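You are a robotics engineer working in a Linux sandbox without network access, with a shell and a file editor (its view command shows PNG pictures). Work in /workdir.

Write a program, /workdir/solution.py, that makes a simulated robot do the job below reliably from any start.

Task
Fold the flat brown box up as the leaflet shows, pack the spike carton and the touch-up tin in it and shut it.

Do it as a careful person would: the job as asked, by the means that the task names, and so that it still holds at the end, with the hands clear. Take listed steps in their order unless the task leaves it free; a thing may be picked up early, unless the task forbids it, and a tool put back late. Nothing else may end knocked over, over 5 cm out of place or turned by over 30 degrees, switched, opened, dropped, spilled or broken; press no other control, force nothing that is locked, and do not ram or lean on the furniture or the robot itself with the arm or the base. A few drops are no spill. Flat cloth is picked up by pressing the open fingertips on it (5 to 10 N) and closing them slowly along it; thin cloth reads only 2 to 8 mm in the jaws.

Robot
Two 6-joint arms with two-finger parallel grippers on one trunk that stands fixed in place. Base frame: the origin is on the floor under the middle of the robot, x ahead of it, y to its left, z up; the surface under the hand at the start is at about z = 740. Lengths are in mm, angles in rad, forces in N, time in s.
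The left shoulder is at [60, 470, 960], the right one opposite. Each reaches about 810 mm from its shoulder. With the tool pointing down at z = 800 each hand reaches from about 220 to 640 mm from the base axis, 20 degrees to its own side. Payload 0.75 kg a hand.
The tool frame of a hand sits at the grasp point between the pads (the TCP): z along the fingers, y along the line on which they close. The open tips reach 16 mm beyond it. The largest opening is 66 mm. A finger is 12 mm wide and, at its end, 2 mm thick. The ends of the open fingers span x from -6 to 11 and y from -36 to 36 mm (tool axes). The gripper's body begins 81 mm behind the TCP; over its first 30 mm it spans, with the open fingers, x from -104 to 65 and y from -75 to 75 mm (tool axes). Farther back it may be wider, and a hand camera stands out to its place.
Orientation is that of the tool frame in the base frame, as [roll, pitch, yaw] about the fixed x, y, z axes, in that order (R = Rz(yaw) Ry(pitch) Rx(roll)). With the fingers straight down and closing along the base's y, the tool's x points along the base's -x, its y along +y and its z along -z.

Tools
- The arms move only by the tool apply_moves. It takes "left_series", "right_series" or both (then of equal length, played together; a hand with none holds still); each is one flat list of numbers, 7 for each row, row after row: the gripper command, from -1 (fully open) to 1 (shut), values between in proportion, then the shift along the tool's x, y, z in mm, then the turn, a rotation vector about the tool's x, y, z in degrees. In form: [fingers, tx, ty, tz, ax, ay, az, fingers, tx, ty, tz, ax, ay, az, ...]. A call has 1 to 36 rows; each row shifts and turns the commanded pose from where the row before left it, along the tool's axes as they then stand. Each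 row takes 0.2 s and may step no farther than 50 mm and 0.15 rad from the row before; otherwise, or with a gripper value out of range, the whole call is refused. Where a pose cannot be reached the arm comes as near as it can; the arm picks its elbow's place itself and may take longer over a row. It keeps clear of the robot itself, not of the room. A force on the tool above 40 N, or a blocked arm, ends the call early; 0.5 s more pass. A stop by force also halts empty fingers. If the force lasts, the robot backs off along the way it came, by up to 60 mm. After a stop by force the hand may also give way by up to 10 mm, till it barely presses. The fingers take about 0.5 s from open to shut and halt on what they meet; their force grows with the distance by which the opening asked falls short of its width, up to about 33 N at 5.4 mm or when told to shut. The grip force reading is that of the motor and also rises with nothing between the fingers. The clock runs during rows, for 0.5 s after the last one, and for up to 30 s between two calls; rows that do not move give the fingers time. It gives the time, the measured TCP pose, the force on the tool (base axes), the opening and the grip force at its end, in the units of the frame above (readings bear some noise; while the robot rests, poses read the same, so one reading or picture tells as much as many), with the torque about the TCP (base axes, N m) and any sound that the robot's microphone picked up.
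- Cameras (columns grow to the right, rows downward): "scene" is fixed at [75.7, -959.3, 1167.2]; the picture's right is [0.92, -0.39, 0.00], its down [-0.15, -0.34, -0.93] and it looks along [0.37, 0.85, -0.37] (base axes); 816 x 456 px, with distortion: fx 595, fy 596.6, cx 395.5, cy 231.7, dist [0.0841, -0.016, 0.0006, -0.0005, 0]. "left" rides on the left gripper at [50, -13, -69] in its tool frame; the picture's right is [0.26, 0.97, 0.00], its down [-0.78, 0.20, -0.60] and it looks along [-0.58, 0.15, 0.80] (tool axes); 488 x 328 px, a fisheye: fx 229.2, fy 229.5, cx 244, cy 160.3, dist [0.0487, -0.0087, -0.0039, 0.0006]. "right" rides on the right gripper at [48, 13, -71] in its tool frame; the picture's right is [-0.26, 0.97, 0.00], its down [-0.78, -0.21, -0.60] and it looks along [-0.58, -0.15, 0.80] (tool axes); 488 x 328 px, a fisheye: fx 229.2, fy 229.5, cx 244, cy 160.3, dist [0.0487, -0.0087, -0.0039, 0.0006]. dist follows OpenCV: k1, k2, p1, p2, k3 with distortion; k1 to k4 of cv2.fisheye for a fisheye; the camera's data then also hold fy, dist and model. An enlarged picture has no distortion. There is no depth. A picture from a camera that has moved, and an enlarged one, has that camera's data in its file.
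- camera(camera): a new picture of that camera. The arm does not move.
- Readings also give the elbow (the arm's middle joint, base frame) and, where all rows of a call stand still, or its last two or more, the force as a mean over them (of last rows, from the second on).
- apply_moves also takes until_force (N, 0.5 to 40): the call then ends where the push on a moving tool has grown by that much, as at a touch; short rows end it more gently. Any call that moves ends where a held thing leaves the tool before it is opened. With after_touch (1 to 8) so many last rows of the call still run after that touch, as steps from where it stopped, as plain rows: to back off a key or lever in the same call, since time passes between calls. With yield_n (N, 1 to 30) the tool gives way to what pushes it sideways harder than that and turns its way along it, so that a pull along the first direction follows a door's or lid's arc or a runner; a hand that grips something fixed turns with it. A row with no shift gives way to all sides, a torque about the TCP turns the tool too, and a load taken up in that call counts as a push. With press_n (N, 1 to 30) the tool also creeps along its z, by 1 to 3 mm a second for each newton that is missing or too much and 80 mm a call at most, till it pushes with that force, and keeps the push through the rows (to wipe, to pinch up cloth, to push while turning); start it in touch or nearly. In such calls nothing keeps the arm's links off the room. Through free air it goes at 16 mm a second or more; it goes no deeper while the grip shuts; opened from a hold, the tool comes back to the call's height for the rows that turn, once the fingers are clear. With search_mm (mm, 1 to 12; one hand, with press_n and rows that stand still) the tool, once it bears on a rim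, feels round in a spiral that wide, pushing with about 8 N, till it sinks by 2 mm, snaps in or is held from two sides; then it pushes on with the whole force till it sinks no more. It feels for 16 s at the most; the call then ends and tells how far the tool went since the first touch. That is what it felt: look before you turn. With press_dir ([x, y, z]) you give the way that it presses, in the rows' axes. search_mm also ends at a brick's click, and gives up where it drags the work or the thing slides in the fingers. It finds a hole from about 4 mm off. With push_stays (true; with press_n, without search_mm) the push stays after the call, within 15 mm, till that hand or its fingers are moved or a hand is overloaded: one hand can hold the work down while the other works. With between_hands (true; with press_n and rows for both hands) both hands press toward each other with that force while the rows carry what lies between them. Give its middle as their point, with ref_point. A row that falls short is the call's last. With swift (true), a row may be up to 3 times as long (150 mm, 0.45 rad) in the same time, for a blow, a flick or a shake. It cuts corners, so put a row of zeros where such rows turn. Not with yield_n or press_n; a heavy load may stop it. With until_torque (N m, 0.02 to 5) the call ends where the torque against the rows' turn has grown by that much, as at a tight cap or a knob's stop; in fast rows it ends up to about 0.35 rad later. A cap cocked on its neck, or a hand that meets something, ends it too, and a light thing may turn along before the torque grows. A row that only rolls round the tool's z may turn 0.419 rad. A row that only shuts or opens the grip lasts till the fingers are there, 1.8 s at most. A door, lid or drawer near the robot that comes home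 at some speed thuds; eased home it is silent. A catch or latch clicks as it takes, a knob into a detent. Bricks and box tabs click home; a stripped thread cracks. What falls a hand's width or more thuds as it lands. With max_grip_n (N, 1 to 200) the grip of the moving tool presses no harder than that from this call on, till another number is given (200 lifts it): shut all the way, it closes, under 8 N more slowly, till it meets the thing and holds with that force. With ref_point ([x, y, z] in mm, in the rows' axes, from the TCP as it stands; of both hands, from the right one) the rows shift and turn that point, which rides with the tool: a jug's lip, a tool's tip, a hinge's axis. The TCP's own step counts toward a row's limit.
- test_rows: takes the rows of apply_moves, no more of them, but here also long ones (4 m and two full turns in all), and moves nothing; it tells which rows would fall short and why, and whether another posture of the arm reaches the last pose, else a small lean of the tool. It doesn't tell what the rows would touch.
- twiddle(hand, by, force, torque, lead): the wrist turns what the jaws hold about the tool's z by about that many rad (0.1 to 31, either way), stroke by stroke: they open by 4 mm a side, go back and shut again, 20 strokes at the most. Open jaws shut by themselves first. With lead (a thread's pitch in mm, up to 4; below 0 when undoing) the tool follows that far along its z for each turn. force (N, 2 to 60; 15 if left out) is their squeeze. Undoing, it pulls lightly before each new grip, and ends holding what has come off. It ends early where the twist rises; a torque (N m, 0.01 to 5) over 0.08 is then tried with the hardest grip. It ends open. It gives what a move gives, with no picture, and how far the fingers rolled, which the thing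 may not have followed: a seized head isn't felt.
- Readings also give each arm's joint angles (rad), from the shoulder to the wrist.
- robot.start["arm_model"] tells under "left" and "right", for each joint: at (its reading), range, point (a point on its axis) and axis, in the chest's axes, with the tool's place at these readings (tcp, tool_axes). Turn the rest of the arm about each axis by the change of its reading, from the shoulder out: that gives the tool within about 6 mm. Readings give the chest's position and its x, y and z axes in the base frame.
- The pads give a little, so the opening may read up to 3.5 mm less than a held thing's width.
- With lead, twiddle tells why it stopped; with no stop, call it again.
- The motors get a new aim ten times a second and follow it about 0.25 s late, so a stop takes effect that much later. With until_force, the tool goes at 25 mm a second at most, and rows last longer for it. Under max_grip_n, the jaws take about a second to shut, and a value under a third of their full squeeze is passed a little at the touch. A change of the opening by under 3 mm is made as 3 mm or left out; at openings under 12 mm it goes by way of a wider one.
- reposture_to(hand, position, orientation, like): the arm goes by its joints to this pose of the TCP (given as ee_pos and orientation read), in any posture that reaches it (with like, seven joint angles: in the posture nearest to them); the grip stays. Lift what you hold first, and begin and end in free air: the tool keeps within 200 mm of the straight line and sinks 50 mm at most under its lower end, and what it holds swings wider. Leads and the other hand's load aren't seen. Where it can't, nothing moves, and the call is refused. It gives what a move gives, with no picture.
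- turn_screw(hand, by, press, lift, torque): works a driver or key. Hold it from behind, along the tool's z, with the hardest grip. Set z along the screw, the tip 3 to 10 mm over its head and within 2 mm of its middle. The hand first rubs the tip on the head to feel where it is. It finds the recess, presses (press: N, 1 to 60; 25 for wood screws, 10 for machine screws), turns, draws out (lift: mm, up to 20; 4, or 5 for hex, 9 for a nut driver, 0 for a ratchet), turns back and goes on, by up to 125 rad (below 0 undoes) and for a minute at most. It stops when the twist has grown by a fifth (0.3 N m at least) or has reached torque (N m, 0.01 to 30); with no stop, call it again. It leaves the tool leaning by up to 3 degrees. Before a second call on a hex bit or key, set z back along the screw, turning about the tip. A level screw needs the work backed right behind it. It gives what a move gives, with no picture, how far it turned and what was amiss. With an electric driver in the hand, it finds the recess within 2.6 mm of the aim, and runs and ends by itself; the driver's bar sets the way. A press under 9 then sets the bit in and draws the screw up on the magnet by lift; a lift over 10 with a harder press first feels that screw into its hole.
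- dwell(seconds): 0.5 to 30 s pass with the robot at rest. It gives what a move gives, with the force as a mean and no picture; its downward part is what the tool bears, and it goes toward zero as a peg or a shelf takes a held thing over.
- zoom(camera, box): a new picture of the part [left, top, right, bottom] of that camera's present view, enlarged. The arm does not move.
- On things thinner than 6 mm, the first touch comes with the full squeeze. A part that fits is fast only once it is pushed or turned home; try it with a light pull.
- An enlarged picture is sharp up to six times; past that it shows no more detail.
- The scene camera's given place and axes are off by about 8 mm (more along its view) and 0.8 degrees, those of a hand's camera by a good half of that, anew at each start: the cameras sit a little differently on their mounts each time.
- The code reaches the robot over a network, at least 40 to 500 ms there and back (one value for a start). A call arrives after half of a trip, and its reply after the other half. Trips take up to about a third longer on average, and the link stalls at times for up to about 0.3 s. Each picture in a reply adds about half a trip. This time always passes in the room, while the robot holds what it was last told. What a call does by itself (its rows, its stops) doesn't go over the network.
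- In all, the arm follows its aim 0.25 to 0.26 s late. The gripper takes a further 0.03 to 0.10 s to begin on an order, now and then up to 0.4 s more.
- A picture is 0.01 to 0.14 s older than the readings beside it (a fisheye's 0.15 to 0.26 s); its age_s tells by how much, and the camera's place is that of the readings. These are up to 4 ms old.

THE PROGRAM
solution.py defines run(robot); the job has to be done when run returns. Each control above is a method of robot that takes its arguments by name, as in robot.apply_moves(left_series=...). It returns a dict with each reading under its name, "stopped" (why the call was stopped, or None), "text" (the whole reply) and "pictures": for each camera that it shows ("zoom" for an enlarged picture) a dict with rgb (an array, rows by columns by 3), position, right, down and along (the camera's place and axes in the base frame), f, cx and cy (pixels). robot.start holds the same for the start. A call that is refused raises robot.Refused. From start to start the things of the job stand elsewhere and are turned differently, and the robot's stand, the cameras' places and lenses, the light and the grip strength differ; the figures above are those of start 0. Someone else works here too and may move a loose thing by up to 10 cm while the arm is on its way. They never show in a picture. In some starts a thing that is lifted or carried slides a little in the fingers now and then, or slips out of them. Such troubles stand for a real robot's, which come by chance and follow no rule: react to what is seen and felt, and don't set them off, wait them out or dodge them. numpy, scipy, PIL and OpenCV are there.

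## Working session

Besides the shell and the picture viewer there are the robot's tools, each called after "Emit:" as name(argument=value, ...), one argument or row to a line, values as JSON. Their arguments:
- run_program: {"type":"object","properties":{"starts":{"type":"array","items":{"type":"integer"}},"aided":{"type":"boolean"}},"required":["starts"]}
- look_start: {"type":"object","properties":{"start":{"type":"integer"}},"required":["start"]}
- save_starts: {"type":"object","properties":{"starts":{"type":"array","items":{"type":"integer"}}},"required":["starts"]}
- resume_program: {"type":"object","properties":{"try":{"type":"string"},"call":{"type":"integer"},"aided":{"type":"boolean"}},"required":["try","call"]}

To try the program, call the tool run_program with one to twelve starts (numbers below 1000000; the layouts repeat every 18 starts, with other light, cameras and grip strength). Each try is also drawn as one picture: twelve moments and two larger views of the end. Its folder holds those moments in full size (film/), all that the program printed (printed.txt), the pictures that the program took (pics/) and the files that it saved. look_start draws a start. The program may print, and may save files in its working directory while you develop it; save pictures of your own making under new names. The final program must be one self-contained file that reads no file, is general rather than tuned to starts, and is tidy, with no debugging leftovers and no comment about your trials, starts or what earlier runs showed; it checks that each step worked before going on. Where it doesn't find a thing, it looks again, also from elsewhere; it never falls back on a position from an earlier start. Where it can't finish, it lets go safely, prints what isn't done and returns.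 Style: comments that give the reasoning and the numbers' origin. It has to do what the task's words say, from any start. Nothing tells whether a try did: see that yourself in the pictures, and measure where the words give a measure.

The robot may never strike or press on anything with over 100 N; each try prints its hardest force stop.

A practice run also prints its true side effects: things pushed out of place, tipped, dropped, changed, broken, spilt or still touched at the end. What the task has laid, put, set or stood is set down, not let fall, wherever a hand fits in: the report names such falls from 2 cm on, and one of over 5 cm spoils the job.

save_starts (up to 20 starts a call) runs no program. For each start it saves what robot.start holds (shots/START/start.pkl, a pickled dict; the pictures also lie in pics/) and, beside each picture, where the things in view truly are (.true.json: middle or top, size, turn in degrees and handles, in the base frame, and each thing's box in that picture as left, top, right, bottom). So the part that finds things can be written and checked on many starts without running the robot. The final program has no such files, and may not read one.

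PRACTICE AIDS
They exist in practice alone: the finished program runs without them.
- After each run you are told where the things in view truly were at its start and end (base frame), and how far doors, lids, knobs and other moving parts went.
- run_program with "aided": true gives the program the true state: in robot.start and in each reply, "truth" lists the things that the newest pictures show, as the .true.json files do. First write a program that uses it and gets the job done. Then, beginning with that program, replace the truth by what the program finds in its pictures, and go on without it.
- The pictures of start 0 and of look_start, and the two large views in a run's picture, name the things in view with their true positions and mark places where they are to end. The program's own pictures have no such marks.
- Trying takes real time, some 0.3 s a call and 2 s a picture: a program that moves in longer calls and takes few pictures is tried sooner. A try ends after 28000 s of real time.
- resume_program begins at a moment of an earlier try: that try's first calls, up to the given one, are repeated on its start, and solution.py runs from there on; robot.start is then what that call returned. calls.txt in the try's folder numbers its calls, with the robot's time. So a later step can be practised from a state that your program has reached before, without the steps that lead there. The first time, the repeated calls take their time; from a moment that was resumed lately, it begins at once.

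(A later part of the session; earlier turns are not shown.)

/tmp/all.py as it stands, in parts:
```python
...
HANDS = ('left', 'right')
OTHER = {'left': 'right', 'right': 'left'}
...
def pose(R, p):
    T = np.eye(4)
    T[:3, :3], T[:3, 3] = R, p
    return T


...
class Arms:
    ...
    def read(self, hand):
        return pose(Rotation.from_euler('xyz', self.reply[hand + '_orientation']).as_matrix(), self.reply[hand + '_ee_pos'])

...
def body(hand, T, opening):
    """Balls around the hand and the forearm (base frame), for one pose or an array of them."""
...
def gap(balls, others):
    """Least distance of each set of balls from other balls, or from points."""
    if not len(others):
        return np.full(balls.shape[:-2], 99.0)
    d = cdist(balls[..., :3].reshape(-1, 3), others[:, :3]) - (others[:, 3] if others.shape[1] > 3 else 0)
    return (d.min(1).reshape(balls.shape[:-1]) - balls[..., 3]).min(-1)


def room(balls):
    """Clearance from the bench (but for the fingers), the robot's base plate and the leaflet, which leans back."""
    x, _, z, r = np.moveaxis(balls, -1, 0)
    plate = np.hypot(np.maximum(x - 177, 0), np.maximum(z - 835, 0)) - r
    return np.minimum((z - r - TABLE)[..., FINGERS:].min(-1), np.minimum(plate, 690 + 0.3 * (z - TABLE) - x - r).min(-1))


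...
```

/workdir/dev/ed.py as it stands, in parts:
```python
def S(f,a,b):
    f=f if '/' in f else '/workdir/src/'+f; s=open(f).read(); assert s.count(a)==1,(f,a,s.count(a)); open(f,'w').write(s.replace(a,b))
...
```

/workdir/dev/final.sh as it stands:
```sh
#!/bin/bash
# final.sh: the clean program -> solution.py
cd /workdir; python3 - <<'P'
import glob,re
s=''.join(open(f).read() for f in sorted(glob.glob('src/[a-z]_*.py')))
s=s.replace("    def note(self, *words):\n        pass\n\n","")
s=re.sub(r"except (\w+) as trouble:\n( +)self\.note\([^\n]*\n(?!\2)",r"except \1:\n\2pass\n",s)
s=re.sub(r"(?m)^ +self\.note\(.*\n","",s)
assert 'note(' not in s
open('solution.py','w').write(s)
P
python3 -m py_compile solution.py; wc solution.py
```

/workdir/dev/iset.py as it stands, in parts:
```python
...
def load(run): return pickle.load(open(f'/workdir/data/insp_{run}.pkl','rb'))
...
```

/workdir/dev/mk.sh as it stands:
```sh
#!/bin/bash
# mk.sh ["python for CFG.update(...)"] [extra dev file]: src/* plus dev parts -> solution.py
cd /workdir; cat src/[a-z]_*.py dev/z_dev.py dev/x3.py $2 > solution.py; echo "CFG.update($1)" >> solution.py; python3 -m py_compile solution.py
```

```bash
cd /workdir; cat src/b_arm.py; cat src/i_plan2.py | sed -n 1,90p; cat dev/x3.py dev/z_dev.py
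```

```text
# ---------------------------------------------------------------- one arm's geometry
# Lengths from the arm model: shoulder to elbow, elbow to wrist, wrist to TCP. The joints are taken as
# waist azimuth, upper arm elevation, elbow bend, forearm roll, wrist pitch and wrist roll.

SHOULDER = {'left': np.array([60.0, 470, 960]), 'right': np.array([60.0, -470, 960])}
UPPER, FORE, HAND = 305.9, 300.0, 200.0
TIP = 16.0                      # the fingertips' reach beyond the TCP
OPEN, SHUT = 66.0, 0.0          # openings of the jaws
STIFFNESS = np.array([60.0, 290, 300, 24, 140, 12])         # N m / rad, measured by pressing on the bench
STICTION = np.array([0.15, 0.8, 0.4, 0.2, 0.3, 0.15])       # degrees that each joint stays behind its command


def bearing(azimuth, elevation):
    return np.stack([np.cos(elevation) * np.cos(azimuth), np.cos(elevation) * np.sin(azimuth), np.sin(elevation)], -1)


def wrist_of(hand, T):
    """From the shoulder to the wrist. Like `joints` and `ease`, it takes one pose or an array of them."""
    return T[..., :3, 3] - HAND * T[..., :3, 2] - SHOULDER[hand]


def joints(hand, T):
    y, z, wrist = T[..., :3, 1], T[..., :3, 2], wrist_of(hand, T)
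    d, azimuth = np.sqrt(dot(wrist, wrist)), np.arctan2(wrist[..., 1], wrist[..., 0])
    up = np.arcsin(wrist[..., 2] / d) + np.arccos(np.minimum((d * d + UPPER ** 2 - FORE ** 2) / (2 * d * UPPER), 1))
    bend = np.arccos(np.minimum((d * d - UPPER ** 2 - FORE ** 2) / (2 * UPPER * FORE), 1))
    along, aside = bearing(azimuth, up - bend), bearing(azimuth + np.pi / 2, 0 * d)
    above = cross(along, aside)
    pitch, roll = np.arccos(np.clip(dot(z, along), -1, 1)), np.arctan2(dot(z, aside), -dot(z, above))
    axis = np.cos(roll)[..., None] * aside + np.sin(roll)[..., None] * above
    return np.degrees([azimuth, up, bend, roll, pitch, np.arctan2(dot(cross(axis, y), z), dot(axis, y))])


def tool_at(hand, q):
    azimuth, up, bend, roll, pitch, spin = np.radians(q)
    along, aside = bearing(azimuth, up - bend), bearing(azimuth + np.pi / 2, 0)
    axis = np.cos(roll) * aside + np.sin(roll) * cross(along, aside)
    z = np.cos(pitch) * along + np.sin(pitch) * cross(axis, along)
    y = np.cos(spin) * axis + np.sin(spin) * cross(z, axis)
    return pose(np.column_stack([cross(y, z), y, z]), SHOULDER[hand] + UPPER * bearing(azimuth, up) + FORE * along + HAND * z)


def bent(hand, T, change):
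    """The pose T after this change of the joints."""
    q = joints(hand, T)
    return tool_at(hand, q + change) @ inv(tool_at(hand, q)) @ T


def tip_of(T):
    return T[..., :3, 3] + TIP * T[..., :3, 2]


def yielding(hand, q, force):
    """Degrees by which each joint gives way to a force on the fingertips."""
    here = tip_of(tool_at(hand, q))
    levers = np.array([tip_of(tool_at(hand, q + 0.01 * e)) - here for e in np.eye(6)]) / np.radians(0.01)
    return np.degrees(levers @ force / 1000 / STIFFNESS)


def give(hand, T, force):
    """How far the soft arm gives way to a force on the fingertips."""
    q = joints(hand, T)
    return np.linalg.norm(tip_of(tool_at(hand, q + 0.01 * yielding(hand, q, force))) - tip_of(tool_at(hand, q))) / 0.01


def ease(hand, T):
    """Roughly the mm left to the arm's limits: full stretch, joint stops and the straight wrist."""
    _, up, _, roll, pitch, spin = joints(hand, T)
    d = np.linalg.norm(wrist_of(hand, T), axis=-1)
    return np.min([595 - d, d - 180, 6 * (up - 11), 2 * (pitch - 18), 2 * (120 - pitch),
                   2 * (110 - abs(roll)), 2 * (165 - abs(spin))], 0)


def tip_pose(p, z, y):
    """The pose with the middle of the fingertips at p."""
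    R = frame(z, y)
    return pose(R, np.asarray(p, float) - TIP * R[:, 2])


def finger_pose(p, z, side, flip, opening=OPEN):
    """The pose with the tip of the finger on that side at p; flip says which way round the hand is."""
    T = tip_pose(p, z, flip * np.asarray(side, float))
    return moved(T, -flip * opening / 2 * T[:3, 1] - 2 * T[:3, 0])


# ---------------------------------------------------------------- moving the box and the items

# Where the box's floor should lie for each kind of work (x, y, yaw), found by searching the margins
# above. The first two hold whichever way the lid points; the others are mirrored if it points left.
STATIONS = {'near side': (415, -50, 14), 'far side': (357, -105, 4), 'ears': (372, 2, 0), 'lid': (398, 120, 0),
            'flap': (398, 180, 0), 'shut': (400, 15, 0)}
SIDES_UP = {'side+': 90, 'side-': 90}
TRAY = {**SIDES_UP, **dict.fromkeys(('front', 'top', 'inner', 'front ear+', 'front ear-', 'back ear+', 'back ear-'), 90)}
SHAPES = {'near side': {}, 'far side': {}, 'ears': SIDES_UP, 'lid': TRAY, 'flap': TRAY, 'shut': TRAY}
MIDDLE = pose(np.eye(3), [0, 70, 0])


def sides(B):
    """The tags of the side nearer to the robot and of the farther one."""
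    return '-+' if B[1, 1] > 0 else '+-'


def station(name, B):
    x, y, yaw = STATIONS[name]
    if B[1, 1] < 0:
        return on_table(x, y, 180 + yaw)
    return on_table(x, y, yaw) if 'side' in name else on_table(x, -y, -yaw)


def gliding(A, B, share):
    """The box on its way from A to B, turning about the middle of the blank."""
    return between(A @ MIDDLE, B @ MIDDLE, share) @ inv(MIDDLE)


def keeping_off(fixtures, B, angles, to):
    """The place `to`, or one up to 120 mm left of it if the card would brush the rack on its way there.

    The fixtures' points lie about 8 mm inside their true outline, and a slide strays by about 6 mm."""
    clear = lambda P: cdist(xf(P, card(angles, above=-9))[:, :2], fixtures[:, :2]).min(initial=14)
    ends = [moved(to, [0, shift, 0]) for shift in range(0, 121, 10)]
    return next((end for end in ends if all(clear(gliding(B, end, k / 10)) >= clear(B) for k in range(2, 11))), to)


def plan_slide(B, angles, things, to, bench):
    """For each hand a spot on the flat-lying card to press on and its orientation (base frame), and where
    the box will be. Two hands steer it; where only one reaches or has room, that drags it 100 mm of the way."""
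    tipped = angles['floor'] > 10
    ys = [230] if tipped else [-30, 20, 110, 140, 170, 230, 270] + [-170, -110] * (angles['front'] < 5)
    # A fingertip that slips would catch in the slits beside the walls, so only floor and lid are used off their middle.
    spots = np.array([(x, y, CARD) for x in (0, -55, 55) for y in ys if x == 0 or abs(y) < 100 or y > 150])
    shift = (to @ MIDDLE - B @ MIDDLE)[:3, 3]
    best = -15.0, None
    for end, count in (to, 2), (moved(B, shift * min(1, 100 / np.linalg.norm(shift))), 1):
        places = [gliding(B, end, share) for share in (0, 0.5, 1)]
        points = [np.vstack([xf(P, card(angles)), things]) for P in places]
        tips = np.array([xf(P, spots) for P in places])
        # Best are spots on the middle line, near the shoulder and 150 mm or more from the point that the box
        # turns about, or the other fingertip has to overcome the friction of both. All need the bench under them.
        radius = np.linalg.norm(tips[2] - tips[0], axis=1) / np.radians(abs(place_of(inv(B) @ end)[2]) + 1e-3)
        cost = {h: np.maximum(np.linalg.norm(tips - SHOULDER[h], axis=-1).max(0) - 580, 0) / 8 + abs(spots[:, 0]) / 20
                + np.maximum(150 - radius, 0) / 12 + 99 * (on_bench(bench, tips).min(0) < 12) for h in HANDS}
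        if count == 2:
            span = (spots[:, None, 1] - spots[None, :, 1]) * np.sign(B[1, 1])
            both = np.add.outer(*cost.values()) + abs(span - 290) / 60 + 99 * (span < 190)
            choices = [(both[i, j], {'left': i, 'right': j}) for i, j in np.ndindex(both.shape)]
        else:
            choices = [(cost[h][i], {h: i}) for h in HANDS for i in range(len(spots))]
        for price, choice in sorted(choices, key=lambda entry: entry[0])[:30]:
            m, balls, found = 20.0, None, {}
            for hand, i in choice.items():
                k, R = poker(hand, tips[:, i], points, balls, best[0] + price) if m - price > best[0] else (m, None)
                if R is None:
                    break
                m, found[hand] = min(m, k), (spots[i], R)
                balls = [body(hand, pose(R, tip - TIP * R[:, 2]), SHUT) for tip in tips[:, i]]
            else:
                best = max(best, (m - price, (found, end)), key=lambda entry: entry[0])
        if best[1]:
            break
    return best


def plan_carry(name, start, targets, points):
    """Hand, grip (the tool in the item's frame) and the item's poses on the way to one of the targets.

    The item stays level, and as low as the things under its way allow, in case it slips."""
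    grips, costs = [], []
    for tilt, side, flip in product((0, -12, 12, -22, 22, -32, 32), (0, -7, 7) if name == CARTON else (0,), (1, -1)):
        z = rot([1, 0, 0], side) @ lean([1, 0], tilt)
        grips.append(tip_pose([7 * z[0], 0, 5 + abs(side) / 2], z, [0, flip, 0]))
        costs.append(abs(tilt) / 8 + 1.5 * abs(side))
    ways, efforts, share = [], [], np.r_[0, np.linspace(0, 1, 11), 1]
    for target, bow, higher in product(targets, (0, -0.2, 0.2, -0.4, 0.4), (0, 30)):
        line = target[:3, 3] - start[:3, 3]
import glob, copy
CFG = dict(resume=None, stop=None, truth=True, quiet=())
class Stop(Exception): pass
class Dev(Job):
    def __init__(s, spy):
        s.spy, s.shown, s.states, s.t0 = spy, {}, {}, time.time()
        if CFG['resume']:
            run, n = CFG['resume']; d = (glob.glob(f'/workdir/runs/{run}') or sorted(glob.glob(f'/workdir/runs/{run}_*')))[-1]
            st = pickle.load(open(d + '/states.pkl', 'rb'))[n]; spy.start = st['arms']['reply']; spy.last = spy.start
            Job.__init__(s, spy); spy.n = n; spy.T = st['T']; s.first = CFG.get('first', st['what'])
            s.arms.__dict__.update(st['arms']); s.sight.__dict__.update(st['sight']); s.__dict__.update(st['job'])
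        else: Job.__init__(s, spy); s.first = None
    def keep(s, what):
        s.states[s.spy.n] = copy.deepcopy(dict(what=what, T=s.spy.T, arms={k: v for k, v in s.arms.__dict__.items() if k != 'robot'},
            sight={k: v for k, v in s.sight.__dict__.items() if k not in ('robot', 'arms')},
            job={k: v for k, v in s.__dict__.items() if k not in ('spy', 'shown', 'states', 't0', 'arms', 'sight', 'go', 'aim', 'tip', 'first')}))
    def steps(s):
        on = s.first is None
        for step in Job.steps(s):
            on = on or step[0] == s.first
            if step[0] == CFG['stop']: s.keep(step[0]); log(s.spy.n, 'STOP', step[0]); raise Stop()
            if on: s.what = step[0]; yield step
    def status(s):
        a = s.spy.angles(); out = []
        if a:
            for k, v in a.items():
                if abs(v - s.shown.get(k, 0)) > 1.5: out.append('%s=%d' % (SHORT[k], round(v))); s.shown[k] = v
            p = s.spy.place(); q = s.shown.get('place')
            if q is None or np.hypot(*(p - q)[:2]) > 1.5 or abs((p[2] - q[2] + 180) % 360 - 180) > 0.7:
                out.append('box' + I(p) + ('' if q is None else 'd' + I(place_of(inv(on_table(*q)) @ on_table(*p))))); s.shown['place'] = p
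            for name in CARTON, TIN:
                if name in s.spy.T:
                    t = s.spy.T[name]; c = np.r_[t.get('centre', t.get('top')), t.get('yaw', 0) * (name == CARTON), t.get('tilt', 0)]
                    if np.abs(c - s.shown.get(name, 0)).max() > 2: out.append(name[-3:] + I(c)); s.shown[name] = c
        if s.arms.heard != s.shown.get('heard', ''): out.append('HEARD ' + s.arms.heard[len(s.shown.get('heard', '')):]); s.shown['heard'] = s.arms.heard
        return ' '.join(out)
    def note(s, what, *w):
        s.note2(what, *w)
        key = (getattr(s, 'what', ''), what); s.shown[key] = s.shown.get(key, 0) + 1
        if (*key, s.shown[key]) in CFG.get('fault', ()): raise Trouble('FAULT ' + what)
    def note2(s, what, *w):
        if what == 'step': s.keep(s.what); log('\n%d ==== %s  t=%.0f real=%.0f' % (s.spy.n, s.what, s.arms.reply['t'], time.time() - s.t0)); return
        if what == 'travel' and w[0] >= 8 or not what: return
        if w and isinstance(w[0], ValueError): log(traceback.format_exc()[-900:])
        if what == 'look':
            cams, q = w; x, ang = q.x, q.angles; p = s.spy.place(); a = s.spy.angles()
            txt = '%s %.2f/%d' % (cams, q.share, q.count)
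            if p is not None: txt += ' err' + I(np.r_[(x[:3] - p)[:2], (x[2] - p[2] + 180) % 360 - 180])
            txt += ' d' + I(place_of(inv(s.B) @ on_table(*x[:3])))
            if cams != 'left' and cams != 'right': txt += ' [' + ' '.join('%s=%d' % (SHORT[k], round(v)) for k, v in ang.items() if k in s.expected or abs(v - s.angles[k]) > 5) + ']'
            if a: txt += ''.join(' %s%+d' % (SHORT[k], round(v - a[k])) for k, v in ang.items() if k in a and abs(v - a[k]) > 3.5)
        elif what == 'plan':
            how = w[1]; txt = 'm=%.0f ' % w[0]
            if how: txt += how[0] + ''.join(' along%s side%d flip%d' % (I(k.origin[:2]), k.side, k.flip) for k in how if isinstance(k, Across))
        else:
            txt = ''
            for k in w:
                if isinstance(k, str) and k in HANDS:
                    txt += ' %s%s%s w%d f%s' % (k[0].upper(), I(s.tip(k)), I(s.tip(k) - tip_of(s.aim(k))), round(s.arms.width(k)), I(s.B[:3, :3].T @ s.arms.reply[k + '_ft_force']))
                elif isinstance(k, np.ndarray): txt += ' ' + I(place_of(k) if k.ndim == 2 else k)
                else: txt += ' %.1f' % k if isinstance(k, float) else ' ' + str(k)
        log(s.spy.n, what, txt.strip(), '|', s.status())
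    def begin(s):
        if not CFG['resume']:
            Job.begin(s); log('begin', I(place_of(s.B)), {k[-3:]: I(place_of(T)) for k, T in s.items.items()}, '|', s.status())
        if CFG.get('hook'): CFG['hook'](s)
def run(robot):
    spy = Spy(robot); J = Dev(spy); spy.job = J
    import builtins; globals()['print'] = lambda *a, **k: builtins.print(*a, **k) if k else log('RESULT' if not a[0].startswith('Once') else 'AGAIN', *a)
    try: J.work(); log('DONE', J.status())
    except Stop: pass
    except Exception: log(traceback.format_exc()[-1200:])
    spy.n in J.states or J.keep('end'); log('end n=%d t=%.0f real=%.0f' % (spy.n, J.arms.reply['t'], time.time() - J.t0))
    pickle.dump(J.states, open('states.pkl', 'wb')); spy.save()

# ================================================================ development only
import pickle, time, traceback
np.set_printoptions(precision=1, suppress=True, linewidth=200)
TRUE = {'front': 'front wall', 'top': 'wall top', 'inner': 'inner wall', 'back': 'back wall', 'lid': 'lid', 'flap': 'lid flap',
        'side+': 'right side', 'side-': 'left side', 'front ear+': 'right front ear', 'front ear-': 'left front ear',
        'back ear+': 'right back ear', 'back ear-': 'left back ear', 'wing+': 'right lid wing', 'wing-': 'left lid wing'}
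SHORT = {'front': 'FW', 'top': 'WT', 'inner': 'IW', 'back': 'BW', 'lid': 'L', 'flap': 'LF', 'side+': 'S+', 'side-': 'S-', 'front ear+': 'fe+', 'front ear-': 'fe-', 'back ear+': 'be+', 'back ear-': 'be-', 'wing+': 'W+', 'wing-': 'W-', 'floor': 'T'}
def log(*a):
    with open('log.txt', 'a') as f: print(*a, file=f)
def I(v): return '(' + ','.join('%d' % round(float(k)) for k in v) + ')'
class Spy:
    def __init__(s, robot):
        s.Refused = robot.Refused
        s.robot, s.start, s.T, s.n, s.shots, s.last, s.rec, s.job = robot, robot.start, {}, 0, [], robot.start, [], None; s.take(robot.start)
    def take(s, r):
        for t in r.get('truth') or []: s.T[t['name'].replace('flat brown box ', '')] = t
    def __getattr__(s, name):
        def call(*a, **k):
            r = getattr(s.robot, name)(*a, **k); s.n += 1; s.take(r)
            if name == 'camera':
                s.shots.append(dict(n=s.n, name=k['camera'], picture=r['pictures'][k['camera']], angles=s.angles(), place=s.place(), T=dict(s.T),
                                    read={q: s.last[q] for q in s.last if q.endswith(('_ee_pos', '_orientation', '_gripper_width'))}))
            elif name != 'zoom':
                s.last = r; A = s.job.arms
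                s.rec.append(dict(n=s.n, r={q: r[q] for q in r if q not in ('pictures', 'truth')}, sent=dict(A.sent), goal=dict(A.goal), load=dict(A.load), frame=A.frame, offset=dict(A.offset),
                                  opts={q: len(v) // 7 if 'series' in q else v for q, v in k.items()}, angles=s.angles(), place=s.place(), items={q: s.T.get(q) for q in (CARTON, TIN)}))
            return r
        return call
    def angles(s):
        if 'flat brown box' not in s.T: return None
        a = {n: s.T[t]['now'] for n, t in TRUE.items() if t in s.T}; a['floor'] = float(s.T['flat brown box']['tilt'])
        if 'back' in a: a['back'] -= a['floor']
        return a
    def place(s):
        b = s.T.get('flat brown box')
        if not b: return None
        if b['tilt'] > 3 and 'back wall' in s.T:
            w = s.T['back wall']; yaw = np.degrees(np.arctan2(w['axis'][1], w['axis'][0]))
            return np.r_[np.array(w['pivot'][:2]) - 81.5 * np.array(cs(yaw + 90)), yaw]
        return np.array([*b['centre'][:2], b['yaw']])
    def save(s): pickle.dump(s.shots, open('shots.pkl', 'wb')); pickle.dump(s.rec, open('rec.pkl', 'wb'))
```

```bash
cd /workdir; cat > /tmp/wg.py <<'P'
import glob,pickle,re,sys
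exec(''.join(open(f).read() for f in sorted(glob.glob('/workdir/src/[a-z]_*.py'))))
np.set_printoptions(precision=1,suppress=True,linewidth=200)
for d in sorted(glob.glob('/workdir/runs/089_*')+glob.glob('/workdir/runs/102_*')):
    try: rec={r['n']:r for r in pickle.load(open(d+'/rec.pkl','rb'))}
    except Exception as e: continue
    L=open(d+'/log.txt').read()
    m=re.search(r'==== wing.*\n\d+ plan m=\d+ (\w+).*\n(?:.*\n)*?(\d+) hold',L)
    if not m: continue
    hand,n=m[1],int(m[2])
    out=[]
    for k in (n,n+1):
        r=rec[k]
        rd={h:pose(Rotation.from_euler('xyz',r['r'][h+'_orientation']).as_matrix(),r['r'][h+'_ee_pos']) for h in HANDS}
        for nm,P in ('read',rd),('sent',r['sent']):
            b={h:body(h,P[h],r['r'][h+'_gripper_width']) for h in HANDS}
            out.append('%s gap %.0f room %.0f %.0f'%(nm,gap(b['left'],b['right']),room(b['left']),room(b['right'])))
    r=rec[n+1]
    print(d[-13:],hand,n,' | '.join(out),np.array(r['r'][hand+'_ee_pos']),r['offset'][hand],r['offset'][OTHER[hand]])
    if 'out of' in r['r']['text']: print(r['r']['text'][:1500])
P
python3 /tmp/wg.py
```

```text
s/089_start74 left 358 read gap 44 room 29 30 | sent gap 46 room 25 -14 | read gap 42 room 18 30 | sent gap 49 room 19 -14 [288.3  82.5 767.2] [-0.   0.1 -0.1  1.2  2.3  3.7] [ 0.3  0.6  0.6  1.9 -1.3  4.7]
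s/089_start75 right 325 read gap 39 room 33 21 | sent gap 56 room -9 16 | read gap 41 room 33 9 | sent gap 60 room -10 10 [282.3 -84.9 764.2] [-0.4 -0.2 -1.1  1.8  1.5 -0.1] [-0.9 -0.3 -0.4  2.9  0.7  1.9]
s/089_start79 right 374 read gap 45 room 32 31 | sent gap 58 room -10 26 | read gap 46 room 32 20 | sent gap 62 room -11 19 [289.1 -94.9 764.9] [ 0.8 -0.2 -0.7 -2.  -0.3  0.7] [-0.9 -0.1 -0.4  2.  -0.5 -1.5]
s/089_start80 left 418 read gap 39 room 29 30 | sent gap 48 room 25 -13 | read gap 40 room 21 30 | sent gap 53 room 20 -13 [291.7  96.8 763.2] [-0.7  0.4  0.1 -0.1 -1.5 -2.4] [-0.  -0.1 -0.5 -0.4  1.2  1.8]
s/089_start81 right 355 read gap 41 room 30 28 | sent gap 58 room -8 23 | read gap 42 room 30 17 | sent gap 61 room -12 18 [285.  -90.1 765.5] [ 1.2 -0.4 -0.8 -4.4  0.8  2.7] [-0.5 -0.2 -0.7 -0.1 -0.1  4.1]
s/089_start82 left 357 read gap 45 room 27 34 | sent gap 61 room 23 -11 | read gap 48 room 16 34 | sent gap 66 room 17 -12 [285.1  79.4 768.6] [-0.3 -0.4 -0.5  2.1  2.7  1.4] [ 2.2  0.4  0.3 -3.6 -1.  -1.2]
s/089_start83 left 378 read gap 42 room 29 28 | sent gap 54 room 24 -15 | read gap 43 room 18 28 | sent gap 58 room 19 -15 [287.3  82.6 767.1] [-0.4  0.1  0.1  2.8  1.5 -0.3] [ 1.1  0.6  0.2  0.4 -1.7  0.8]
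s/089_start84 right 348 read gap 33 room 29 27 | sent gap 53 room -10 21 | read gap 35 room 29 18 | sent gap 57 room -13 16 [287.2 -91.6 765.4] [ 0.5 -0.  -0.3 -1.  -0.1  3. ] [-0.  -0.1 -0.4 -0.   0.8  4.2]
s/089_start85 right 409 read gap 33 room 29 23 | sent gap 42 room -13 19 | read gap 35 room 28 14 | sent gap 46 room -13 13 [285.9 -97.6 762.3] [-0.3  0.4  0.   2.1 -2.5 -1.1] [ 1.1  0.3 -0.1 -1.   0.2  0.5]
s/089_start87 right 426 read gap 42 room 30 24 | sent gap 58 room -11 20 | read gap 43 room 30 12 | sent gap 64 room -12 12 [283.4 -84.3 766. ] [-0.7  0.2  0.2  1.   0.1  1.1] [-1.4  0.2  0.1  1.7 -1.7 -0.6]
s/089_start88 left 361 read gap 44 room 33 31 | sent gap 57 room 28 -12 | read gap 45 room 22 30 | sent gap 61 room 23 -12 [290.6  83.1 767. ] [-1.2 -0.   0.1  4.   1.1  0.1] [ 1.2  0.3 -0.1 -1.3  0.1  1. ]
s/089_start89 right 392 read gap 38 room 26 28 | sent gap 43 room -15 23 | read gap 40 room 26 15 | sent gap 47 room -15 16 [284.9 -87.4 765.3] [ 0.2 -0.  -0.2 -1.5  0.4 -0.6] [ 0.3  0.3 -0.3 -2.8 -0.8 -2.9]
102_start1022 right 355 read gap 34 room 31 14 | sent gap 49 room -12 9 | read gap 33 room 31 0 | sent gap 51 room -12 2 [274.1 -74.  766.5] [-3.   0.2 -0.4  6.2  2.3 -2.7] [-0.2  0.2 -0.1 -0.9 -1.1  1.7]
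t: 650.5
left_ee_pos: [413.6, -71.0, 754.6]
left_orientation: [-2.428, 0.056, 3.056]
left_ft_force: [-1.8, 1.2, 25.7]
left_mean force: [-2.59, 2.55, 26.17]
left_torque: [-0.12, 0.21, -0.14]
left_gripper_width: 0.0
left_grip_force: 17.8
left_joint angles: [0.855, 1.03, 0.0, 1.094, 0.853, 0.627, 0.136]
left_elbow: [249.2, 253.1, 1062.9]
right_ee_pos: [274.1, -74.0, 766.5]
right_orientation: [-2.843, 0.146, -1.271]
right_ft_force: [-2.1, -2.8, 14.6]
right_mean force: [-0.02, 0.64, 5.1]
right_torque: [-0.51, 0.6, 0.0]
right_gripper_width: 65.8
right_grip_force: 0.7
right_joint angles: [1.129, 0.525, 0.0, 1.943, -0.333, 0.386, -0.428]
right_elbow: [146.1, -287.1, 1190.1]
right hand out of reach, approached as far as the arm can: row 11 (row 11: the arm would meet the robot's body; short by 0.0 mm and 0.0 rad)
right joints allow a turn about the tool's z of: [3.491, -0.873]
chest position: [-0.6, -0.1, 960.0]
chest axes: [[1.0, 0.0, 0.0006], [0.0, 1.0, 0.0], [-0.0006, 0.0, 1.0]]
102_start1025 right 499 read gap 36 room 26 28 | sent gap 40 room -14 24 | read gap 39 room 26 18 | sent gap 45 room -16 17 [287.6 -89.2 765.2] [ 0.1  0.2 -0.1 -1.2  0.4 -0.7] [ 0.5  0.4 -0.1 -2.9 -0.9 -2.6]
102_start1030 left 363 read gap 29 room 33 26 | sent gap 38 room 29 -15 | read gap 28 room 22 26 | sent gap 41 room 22 -16 [293.2  80.8 765.9] [-0.5  0.4  0.5  1.8  1.6 -1. ] [-0.7  0.6  0.3  3.5  1.1 -2.8]
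102_start1048 left 357 read gap 27 room 36 26 | sent gap 38 room 31 -15 | read gap 26 room 23 26 | sent gap 41 room 22 -16 [293.6  82.  765.5] [-0.7  0.3  0.3  2.   1.8 -0.7] [-0.8  1.   0.7  3.4  1.2 -2.8]
```

```bash
cd /workdir; cat dev/ed.py; python3 - <<'P'
exec(open('/workdir/dev/ed.py').read())
S('c_motion.py',"""            why = self.reply['stopped'] or ('out of reach' if 'out of reach' in self.reply['text'] else None)
""","""            # A call also ends where an arm can go no farther, which does no harm if the rows left only wait.
            short = re.search(r'out of reach\\D*(\\d+)', self.reply['text'])
            unplayed = [np.reshape(rows, (-1, 7))[int(short[1]) - 1:, 1:] for rows in series.values() if short]
            why = self.reply['stopped'] or ('out of reach' if np.abs(unplayed).max(initial=0) > 0.1 else None)
""")
P
python3 - <<'P'
import pickle,glob,re
seen=set()
for f in sorted(glob.glob('/workdir/runs/0[4-9]*/rec.pkl'))[::1]:
    try: rec=pickle.load(open(f,'rb'))
    except Exception as e: continue
    for r in rec:
        t=r['r'].get('text','') if isinstance(r,dict) and 'r' in r else ''
        for l in t.split('\n'):
            if 'out of reach' in l: print(f[-30:],r['n'],r.get('opts'),l[:220])
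P
```

```text
def S(f,a,b):
    f=f if '/' in f else '/workdir/src/'+f; s=open(f).read(); assert s.count(a)==1,(f,a,s.count(a)); open(f,'w').write(s.replace(a,b))
def C(f,a,z,b):
    f=f if '/' in f else '/workdir/src/'+f; s=open(f).read(); i=s.index(a); j=s.index(z,i) if z else len(s); open(f,'w').write(s[:i]+b+s[j:])
```

```bash
cd /workdir; grep -rhoa "[a-z]* hand out of reach[^\n]\{0,200\}" runs/*/log.txt runs/*/printed.txt runs/*/*.pkl 2>/dev/null | cut -c1-230 | sed 's/[0-9]\+/N/g' | sort | uniq -c | sort -rn | head -20
```

```text
     50 right hand out of reach, approached as far as the arm ca
     22 left hand out of reach, approached as far as the arm ca
```

```bash
cd /workdir; grep -rhoaP "[a-z]* hand out of reach[^\n]{0,200}" runs/*/log.txt runs/*/printed.txt runs/*/*.pkl 2>/dev/null | cut -c1-230 | sed 's/[0-9]\+/N/g' | sort | uniq -c | sort -rn | head -20
```

```text
     22 right hand out of reach, approached as far as the arm can: row N (row N: joint N at its end (N is at the shoulder); short by N.N mm and N.N rad)']
     13 right hand out of reach, approached as far as the arm can
     10 right hand out of reach, approached as far as the arm can: row N (row N: joint N at its end (N is at the shoulder); short by N.N mm and N.N rad)
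      7 left hand out of reach, approached as far as the arm can: row N (row N: joint N at its end (N is at the shoulder); short by N.N mm and N.N rad)']
      7 left hand out of reach, approached as far as the arm can: row N (row N: joint N at its end (N is at the shoulder); short by N.N mm and N.N rad)
      7 left hand out of reach, approached as far as the arm can
      3 right hand out of reach, approached as far as the arm can: row N (row N: the arm would meet the robot's body; short by N.N mm and N.N rad)
      1 right hand out of reach, approached as far as the arm can: row N (row N: the arm can't take that pose from this posture; short by N.N mm and N.N rad)"]
      1 left hand out of reach, approached as far as the arm can: row N (row N: joint N at its end (N is at the shoulder); short by N.N mm and N.N rad)', "right hand out of reach, approached as far as the arm can: row N (row N:
```

```bash
cd /workdir; dev/mk.sh "resume=('102_start1022',350),stop='flap'"
```

```text
(no output)
```

Emit:
resume_program(
  try="102_start1022",
  call=350,
  aided=true,
)

```text
start 1022: the program ran to its end; ended at 755 s after 54 calls; force stops 0; side effects: none; picture: runs/103_start1022/film.png
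truly, at the start (base frame, mm): flat brown box middle [419.0, -67.0, 742.0], turned 175.0 degrees; spike carton middle [605.0, 207.0, 750.0], turned 147.0 degrees; flat brown box inside top [418.0, -69.0, 743.0], turned 175.0 degrees; touch-up tin middle [420.0, 229.0, 750.0], turned -140.0 degrees; flat brown box right side middle [306.0, -57.0, 742.0], turned to -0.0 degrees (shut 90.0, open 0.0); flat brown box right back ear middle [297.0, -164.0, 742.0], turned to -0.0 degrees (shut 90.0, open 0.0); flat brown box right front ear middle [315.0, 50.0, 742.0], turned to -0.0 degrees (shut 90.0, open 0.0); flat brown box back wall middle [409.0, -175.0, 742.0], turned to -0.1 degrees (shut 90.0, open 0.0); flat brown box inner wall middle [433.0, 100.0, 742.0], turned to 0.0 degrees (shut 90.0, open 0.0); flat brown box front wall middle [428.0, 41.0, 742.0], turned to 0.0 degrees (shut 90.0, open 0.0); flat brown box right lid wing middle [298.0, -272.0, 741.0], turned to -0.0 degrees (shut 90.0, open 0.0); flat brown box wall top middle [431.0, 71.0, 742.0], turned to -0.0 degrees (shut 90.0, open 0.0); flat brown box lid middle [400.0, -277.0, 741.0], turned to 0.1 degrees (shut 90.0, open 0.0); flat brown box left side middle [531.0, -77.0, 742.0], turned to -0.0 degrees (shut 90.0, open 0.0); flat brown box left back ear middle [522.0, -184.0, 742.0], turned to -0.0 degrees (shut 90.0, open 0.0); flat brown box left front ear middle [541.0, 30.0, 742.0], turned to -0.0 degrees (shut 90.0, open 0.0)
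truly, at the end (base frame, mm): flat brown box middle [396.0, 110.0, 786.0], turned -180.0 degrees; spike carton middle [605.0, 207.0, 750.0], turned 147.0 degrees; flat brown box inside top [396.0, 108.0, 787.0], turned -180.0 degrees; touch-up tin middle [529.0, 273.0, 750.0], turned -140.0 degrees; flat brown box wall top middle [395.0, 146.0, 874.0], turned to 77.3 degrees (shut 90.0, open 0.0); flat brown box inner wall middle [395.0, 157.0, 851.0], turned to 101.7 degrees (shut 90.0, open 0.0); flat brown box front wall middle [395.0, 164.0, 853.0], turned to 89.6 degrees (shut 90.0, open 0.0); flat brown box left side middle [483.0, 96.0, 809.0], turned to 88.6 degrees (shut 90.0, open 0.0); flat brown box right side middle [309.0, 95.0, 809.0], turned to 88.6 degrees (shut 90.0, open 0.0); flat brown box lid flap middle [398.0, -186.0, 742.0], turned to 0.3 degrees (shut 90.0, open 0.0); flat brown box left back ear middle [454.0, 28.0, 764.0], turned to 83.5 degrees (shut 90.0, open 0.0); flat brown box right back ear middle [338.0, 27.0, 764.0], turned to 83.6 degrees (shut 90.0, open 0.0); flat brown box back wall middle [396.0, 15.0, 742.0], turned to 33.4 degrees (shut 90.0, open 0.0); flat brown box left lid wing middle [476.0, -90.0, 762.0], turned to 99.7 degrees (shut 90.0, open 0.0); flat brown box right lid wing middle [318.0, -92.0, 762.0], turned to 98.7 degrees (shut 90.0, open 0.0); flat brown box lid middle [397.0, -88.0, 742.0], turned to -0.2 degrees (shut 90.0, open 0.0)
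truly, parts that move: flat brown box right side turns from 90 (shut) to 0 (open) degrees: -0 at the start, -0 to 160.7 on the way, 88.6 at the end; flat brown box right back ear turns from 90 (shut) to 0 (open) degrees: -0 at the start, -76.9 to 141.6 on the way, 83.6 at the end; flat brown box right front ear turns from 90 (shut) to 0 (open) degrees: -0 at the start, -77 to 139.5 on the way, 89.6 at the end; flat brown box back wall turns from 90 (shut) to 0 (open) degrees: -0.1 at the start, -1.6 to 86.7 on the way, 33.4 at the end; flat brown box inner wall turns from 90 (shut) to 0 (open) degrees: 0 at the start, 0 to 109.8 on the way, 101.7 at the end; flat brown box front wall turns from 90 (shut) to 0 (open) degrees: 0 at the start, -0.1 to 91.9 on the way, 89.6 at the end; flat brown box right lid wing turns from 90 (shut) to 0 (open) degrees: -0 at the start, -0 to 172 on the way, 98.7 at the end; flat brown box wall top turns from 90 (shut) to 0 (open) degrees: -0 at the start, -0.2 to 97 on the way, 77.3 at the end
```

```bash
cd /workdir; cut -c1-200 runs/103_start1022/log.txt; dev/final.sh; python3 dev/unused.py; cp solution.py dev/final_v3.py; grep -n "pass$\|note\|truth\|open(" solution.py
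```

```text
350 ==== wing+  t=628 real=0
350 plan m=8 right along(82,207) side-12 flip1 | FW=90 WT=77 IW=102 S+=89 S-=89 fe+=90 fe-=90 be+=84 be-=84 T=35 box(395,122,-179) ton(605,207,750,147,0) tin(529,273,750,0,0) HEARD click, click
352 look right 1.00/111 err(4,-4,0) d(0,0,0) WT+11 IW-12 be--4 | 
355 hold L(-17,206,8)(1,-1,0) w0 f(3,-3,26) | T=37
356 level 2.1 | 
357 edge R(96,209,10)(0,8,0) w66 f(9,6,8) | 
358 push R(96,209,10)(2,9,0) w66 f(23,11,10) | 
359 lifted R(52,212,58)(-27,11,16) w66 f(5,3,3) | W+=89
362 set R(109,204,13)(1,3,-3) w66 f(2,5,2) | W+=45
364 over R(44,206,32)(-5,2,0) w25 f(0,-3,5) | W+=143
365 pressed R(42,210,24)(-1,6,1) w25 f(1,-2,6) | W+=157
366 pressed R(41,214,17)(1,10,0) w25 f(3,0,7) | W+=172
377 look all 0.99/532 err(4,-3,-1) d(0,-1,0) [W+=99] FW-4 WT+11 IW-12 be--4 | W+=99

377 ==== wing-  t=683 real=68
377 plan m=11 right along(-82,247) side24 flip1 | 
379 look right 1.00/110 err(3,-3,-1) d(0,0,0) FW-4 WT+11 IW-12 be+-4 be--4 | 
382 hold L(19,245,11)(1,-2,0) w0 f(1,-1,23) | T=33
383 level 5.0 | 
384 edge R(-99,250,13)(-4,4,0) w66 f(-15,-2,5) | 
385 push R(-97,249,15)(-4,3,3) w66 f(-18,1,-3) | W-=3
386 lifted R(-42,218,41)(36,-28,-3) w66 f(-4,-3,-5) | W-=16
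389 set R(-108,246,18)(-2,-1,1) w66 f(-3,-1,3) | 
391 over R(-43,244,33)(5,-5,-1) w25 f(6,5,4) | W-=147
392 pressed R(-39,244,26)(4,-5,2) w24 f(-5,-2,4) | W-=160
393 pressed R(-36,243,18)(4,-5,2) w24 f(-8,-1,12) | W-=172
404 look all 0.99/544 err(3,-3,0) d(0,-1,0) [W-=100] WT+11 IW-12 be--4 | W-=100
404 STOP flap
end n=404 t=754 real=138
  2055  15609 113929 solution.py
plan_prise {'angles'}
plan_lock {'angles'}
longest 147 11
[]
```

Emit:
run_program(
  starts=[1052,1053,1054,1055,1056,1057,1058,1059,1060,1061,1062,1063],
)

```text
start 1052: the program ran to its end; ended at 1141 s after 588 calls; force stops 0; side effects: none; picture: runs/104_start1052/film.png
truly, at the start (base frame, mm): flat brown box middle [413.0, -267.0, 742.0], turned 44.0 degrees; spike carton middle [475.0, 124.0, 750.0], turned 147.0 degrees; flat brown box inside top [412.0, -266.0, 743.0], turned 44.0 degrees; touch-up tin middle [355.0, 104.0, 750.0], turned -42.0 degrees; flat brown box right lid wing middle [337.0, -42.0, 741.0], turned to -0.0 degrees (shut 90.0, open 0.0); flat brown box lid flap middle [197.0, -46.0, 741.0], turned to -0.0 degrees (shut 90.0, open 0.0); flat brown box right back ear middle [419.0, -111.0, 742.0], turned to -0.0 degrees (shut 90.0, open 0.0); flat brown box lid middle [266.0, -116.0, 741.0], turned to 0.1 degrees (shut 90.0, open 0.0); flat brown box left front ear middle [408.0, -423.0, 742.0], turned to -0.0 degrees (shut 90.0, open 0.0); flat brown box left side middle [332.0, -346.0, 742.0], turned to -0.0 degrees (shut 90.0, open 0.0); flat brown box front wall middle [489.0, -345.0, 742.0], turned to 0.0 degrees (shut 90.0, open 0.0); flat brown box wall top middle [510.0, -366.0, 742.0], turned to -0.0 degrees (shut 90.0,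 open 0.0); flat brown box inner wall middle [530.0, -387.0, 742.0], turned to 0.0 degrees (shut 90.0, open 0.0); flat brown box back wall middle [338.0, -190.0, 742.0], turned to -0.1 degrees (shut 90.0, open 0.0); flat brown box left back ear middle [257.0, -269.0, 742.0], turned to -0.0 degrees (shut 90.0, open 0.0); flat brown box right front ear middle [569.0, -265.0, 742.0], turned to -0.0 degrees (shut 90.0, open 0.0)
truly, at the end (base frame, mm): flat brown box middle [423.0, -14.0, 741.0], turned 3.0 degrees; flat brown box wall top middle [427.0, -93.0, 795.0], turned to 87.1 degrees (shut 90.0, open 0.0); flat brown box front wall middle [427.0, -96.0, 768.0], turned to 89.5 degrees (shut 90.0, open 0.0); flat brown box inner wall middle [427.0, -89.0, 769.0], turned to 92.2 degrees (shut 90.0, open 0.0); flat brown box back wall middle [419.0, 68.0, 768.0], turned to 87.8 degrees (shut 90.0, open 0.0); flat brown box left back ear middle [362.0, 61.0, 768.0], turned to 89.5 degrees (shut 90.0, open 0.0); blue spike middle [501.0, -605.0, 785.0], turned -90.0 degrees; flat brown box left side middle [336.0, -19.0, 768.0], turned to 89.7 degrees (shut 90.0, open 0.0); flat brown box lid middle [423.0, -7.0, 791.0], turned to 94.6 degrees (shut 90.0, open 0.0); flat brown box left lid wing middle [343.0, -14.0, 771.0], turned to 97.5 degrees (shut 90.0, open 0.0); blue spike middle [551.0, -605.0, 785.0], turned -90.0 degrees; flat brown box right side middle [509.0, -10.0, 768.0], turned to 89.7 degrees (shut 90.0, open 0.0); blue spike middle [603.0, -605.0, 785.0], turned -90.0 degrees; drilled block middle [578.0, -605.0, 760.0], turned -90.0 degrees; blue spike middle [657.0, -605.0, 785.0], turned -90.0 degrees
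truly, parts that move: flat brown box right lid wing turns from 90 (shut) to 0 (open) degrees: -0 at the start, -0 to 172 on the way, 98.8 at the end; flat brown box lid flap turns from 90 (shut) to 0 (open) degrees: -0 at the start, -0 to 116.8 on the way, 85.2 at the end; flat brown box right back ear turns from 90 (shut) to 0 (open) degrees: -0 at the start, -78.5 to 137.9 on the way, 89.5 at the end; flat brown box lid turns from 90 (shut) to 0 (open) degrees: 0.1 at the start, -2.1 to 94.7 on the way, 94.6 at the end; flat brown box left front ear turns from 90 (shut) to 0 (open) degrees: -0 at the start, -76.6 to 139.4 on the way, 89.6 at the end; flat brown box left side turns from 90 (shut) to 0 (open) degrees: -0 at the start, -0 to 160.6 on the way, 89.7 at the end; flat brown box front wall turns from 90 (shut) to 0 (open) degrees: 0 at the start, 0 to 90.8 on the way, 89.5 at the end; flat brown box wall top turns from 90 (shut) to 0 (open) degrees: -0 at the start, -0.1 to 98.6 on the way, 87.1 at the end
Once more, lid shut: the box is not where it was
The box is packed and shut.

start 1053: the program ran to its end; ended at 1144 s after 552 calls; force stops 0; side effects: none; picture: runs/104_start1053/film.png
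truly, at the start (base frame, mm): flat brown box middle [413.0, -128.0, 742.0], turned -146.0 degrees; spike carton middle [411.0, 213.0, 750.0], turned -16.0 degrees; flat brown box inside top [414.0, -129.0, 743.0], turned -146.0 degrees; touch-up tin middle [293.0, 109.0, 750.0], turned 169.0 degrees; flat brown box right side middle [318.0, -191.0, 742.0], turned to -0.0 degrees (shut 90.0, open 0.0); flat brown box right back ear middle [378.0, -280.0, 742.0], turned to -0.0 degrees (shut 90.0, open 0.0); flat brown box back wall middle [472.0, -218.0, 742.0], turned to -0.1 degrees (shut 90.0, open 0.0); flat brown box right front ear middle [259.0, -101.0, 742.0], turned to -0.0 degrees (shut 90.0, open 0.0); flat brown box front wall middle [353.0, -38.0, 742.0], turned to 0.0 degrees (shut 90.0, open 0.0); flat brown box left side middle [507.0, -65.0, 742.0], turned to -0.0 degrees (shut 90.0, open 0.0); flat brown box wall top middle [336.0, -13.0, 742.0], turned to -0.0 degrees (shut 90.0, open 0.0); flat brown box left back ear middle [566.0, -155.0, 742.0], turned to -0.0 degrees (shut 90.0, open 0.0); flat brown box right lid wing middle [446.0, -363.0, 741.0], turned to -0.0 degrees (shut 90.0, open 0.0); flat brown box lid middle [530.0, -304.0, 741.0], turned to 0.1 degrees (shut 90.0, open 0.0); flat brown box inner wall middle [320.0, 12.0, 742.0], turned to 0.0 degrees (shut 90.0, open 0.0); flat brown box left front ear middle [447.0, 24.0, 742.0], turned to -0.0 degrees (shut 90.0, open 0.0)
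truly, at the end (base frame, mm): flat brown box middle [402.0, 26.0, 741.0], turned -179.0 degrees; blue spike middle [501.0, -505.0, 785.0], turned -90.0 degrees; flat brown box wall top middle [401.0, 104.0, 795.0], turned to 90.5 degrees (shut 90.0, open 0.0); blue spike middle [551.0, -505.0, 785.0], turned -90.0 degrees; flat brown box front wall middle [401.0, 108.0, 768.0], turned to 89.5 degrees (shut 90.0, open 0.0); flat brown box right front ear middle [343.0, 103.0, 768.0], turned to 89.6 degrees (shut 90.0, open 0.0); flat brown box inner wall middle [401.0, 101.0, 768.0], turned to 88.8 degrees (shut 90.0, open 0.0); flat brown box lid flap middle [401.0, 96.0, 767.0], turned to 85.5 degrees (shut 90.0, open 0.0); blue spike middle [603.0, -505.0, 785.0], turned -90.0 degrees; drilled block middle [578.0, -505.0, 760.0], turned -90.0 degrees; flat brown box back wall middle [404.0, -57.0, 768.0], turned to 87.8 degrees (shut 90.0, open 0.0); flat brown box lid middle [402.0, 19.0, 792.0], turned to 94.3 degrees (shut 90.0, open 0.0); blue spike middle [657.0, -505.0, 785.0], turned -90.0 degrees; flat brown box right side middle [316.0, 24.0, 768.0], turned to 89.7 degrees (shut 90.0, open 0.0); flat brown box right lid wing middle [323.0, 20.0, 771.0], turned to 98.2 degrees (shut 90.0, open 0.0); flat brown box left side middle [489.0, 28.0, 768.0], turned to 89.7 degrees (shut 90.0, open 0.0)
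truly, parts that move: flat brown box right side turns from 90 (shut) to 0 (open) degrees: -0 at the start, -0 to 160.8 on the way, 89.7 at the end; flat brown box right back ear turns from 90 (shut) to 0 (open) degrees: -0 at the start, -77.5 to 140.5 on the way, 89.5 at the end; flat brown box back wall turns from 90 (shut) to 0 (open) degrees: -0.1 at the start, -1.6 to 90.5 on the way, 87.8 at the end; flat brown box right front ear turns from 90 (shut) to 0 (open) degrees: -0 at the start, -77.6 to 138.4 on the way, 89.6 at the end; flat brown box front wall turns from 90 (shut) to 0 (open) degrees: 0 at the start, 0 to 90.8 on the way, 89.5 at the end; flat brown box left side turns from 90 (shut) to 0 (open) degrees: -0 at the start, -0 to 161.2 on the way, 89.7 at the end; flat brown box wall top turns from 90 (shut) to 0 (open) degrees: -0 at the start, -0.1 to 98.4 on the way, 90.5 at the end; flat brown box left back ear turns from 90 (shut) to 0 (open) degrees: -0 at the start, -78.8 to 139.3 on the way, 89.5 at the end
The box is packed and shut.

start 1054: the program ran to its end; ended at 1208 s after 558 calls; force stops 0; side effects: none; picture: runs/104_start1054/film.png
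truly, at the start (base frame, mm): flat brown box middle [515.0, -238.0, 742.0], turned 2.0 degrees; spike carton middle [329.0, 101.0, 750.0], turned 56.0 degrees; flat brown box inside top [514.0, -236.0, 743.0], turned 2.0 degrees; touch-up tin middle [479.0, 228.0, 750.0], turned 146.0 degrees; flat brown box left lid wing middle [403.0, -27.0, 741.0], turned to -0.0 degrees (shut 90.0, open 0.0); flat brown box lid flap middle [502.0, 72.0, 741.0], turned to -0.0 degrees (shut 90.0, open 0.0); flat brown box lid middle [506.0, -27.0, 741.0], turned to 0.1 degrees (shut 90.0, open 0.0); flat brown box left back ear middle [397.0, -135.0, 742.0], turned to -0.0 degrees (shut 90.0, open 0.0); flat brown box left side middle [401.0, -242.0, 742.0], turned to -0.0 degrees (shut 90.0, open 0.0); flat brown box back wall middle [510.0, -129.0, 742.0], turned to -0.1 degrees (shut 90.0, open 0.0); flat brown box left front ear middle [406.0, -350.0, 742.0], turned to -0.0 degrees (shut 90.0, open 0.0); flat brown box right lid wing middle [608.0, -19.0, 741.0], turned to -0.0 degrees (shut 90.0, open 0.0); flat brown box front wall middle [519.0, -346.0, 742.0], turned to 0.0 degrees (shut 90.0, open 0.0); flat brown box wall top middle [520.0, -376.0, 742.0], turned to -0.0 degrees (shut 90.0, open 0.0); flat brown box right back ear middle [623.0, -126.0, 742.0], turned to -0.0 degrees (shut 90.0, open 0.0); flat brown box inner wall middle [521.0, -405.0, 742.0], turned to 0.0 degrees (shut 90.0, open 0.0)
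truly, at the end (base frame, mm): flat brown box middle [409.0, -28.0, 741.0], turned -2.0 degrees; flat brown box wall top middle [406.0, -107.0, 794.0], turned to 91.1 degrees (shut 90.0, open 0.0); flat brown box front wall middle [406.0, -110.0, 768.0], turned to 89.5 degrees (shut 90.0, open 0.0); flat brown box inner wall middle [406.0, -103.0, 768.0], turned to 88.1 degrees (shut 90.0, open 0.0); blue spike middle [601.0, -505.0, 785.0], turned -90.0 degrees; flat brown box back wall middle [412.0, 54.0, 768.0], turned to 87.8 degrees (shut 90.0, open 0.0); flat brown box left back ear middle [354.0, 52.0, 768.0], turned to 89.5 degrees (shut 90.0, open 0.0); flat brown box lid middle [409.0, -21.0, 791.0], turned to 94.5 degrees (shut 90.0, open 0.0); flat brown box left side middle [322.0, -25.0, 768.0], turned to 89.7 degrees (shut 90.0, open 0.0); flat brown box left lid wing middle [330.0, -21.0, 771.0], turned to 98.5 degrees (shut 90.0, open 0.0); blue spike middle [651.0, -505.0, 785.0], turned -90.0 degrees; flat brown box right side middle [496.0, -31.0, 768.0], turned to 89.7 degrees (shut 90.0, open 0.0); drilled block middle [678.0, -505.0, 760.0], turned -90.0 degrees; blue spike middle [703.0, -505.0, 785.0], turned -90.0 degrees
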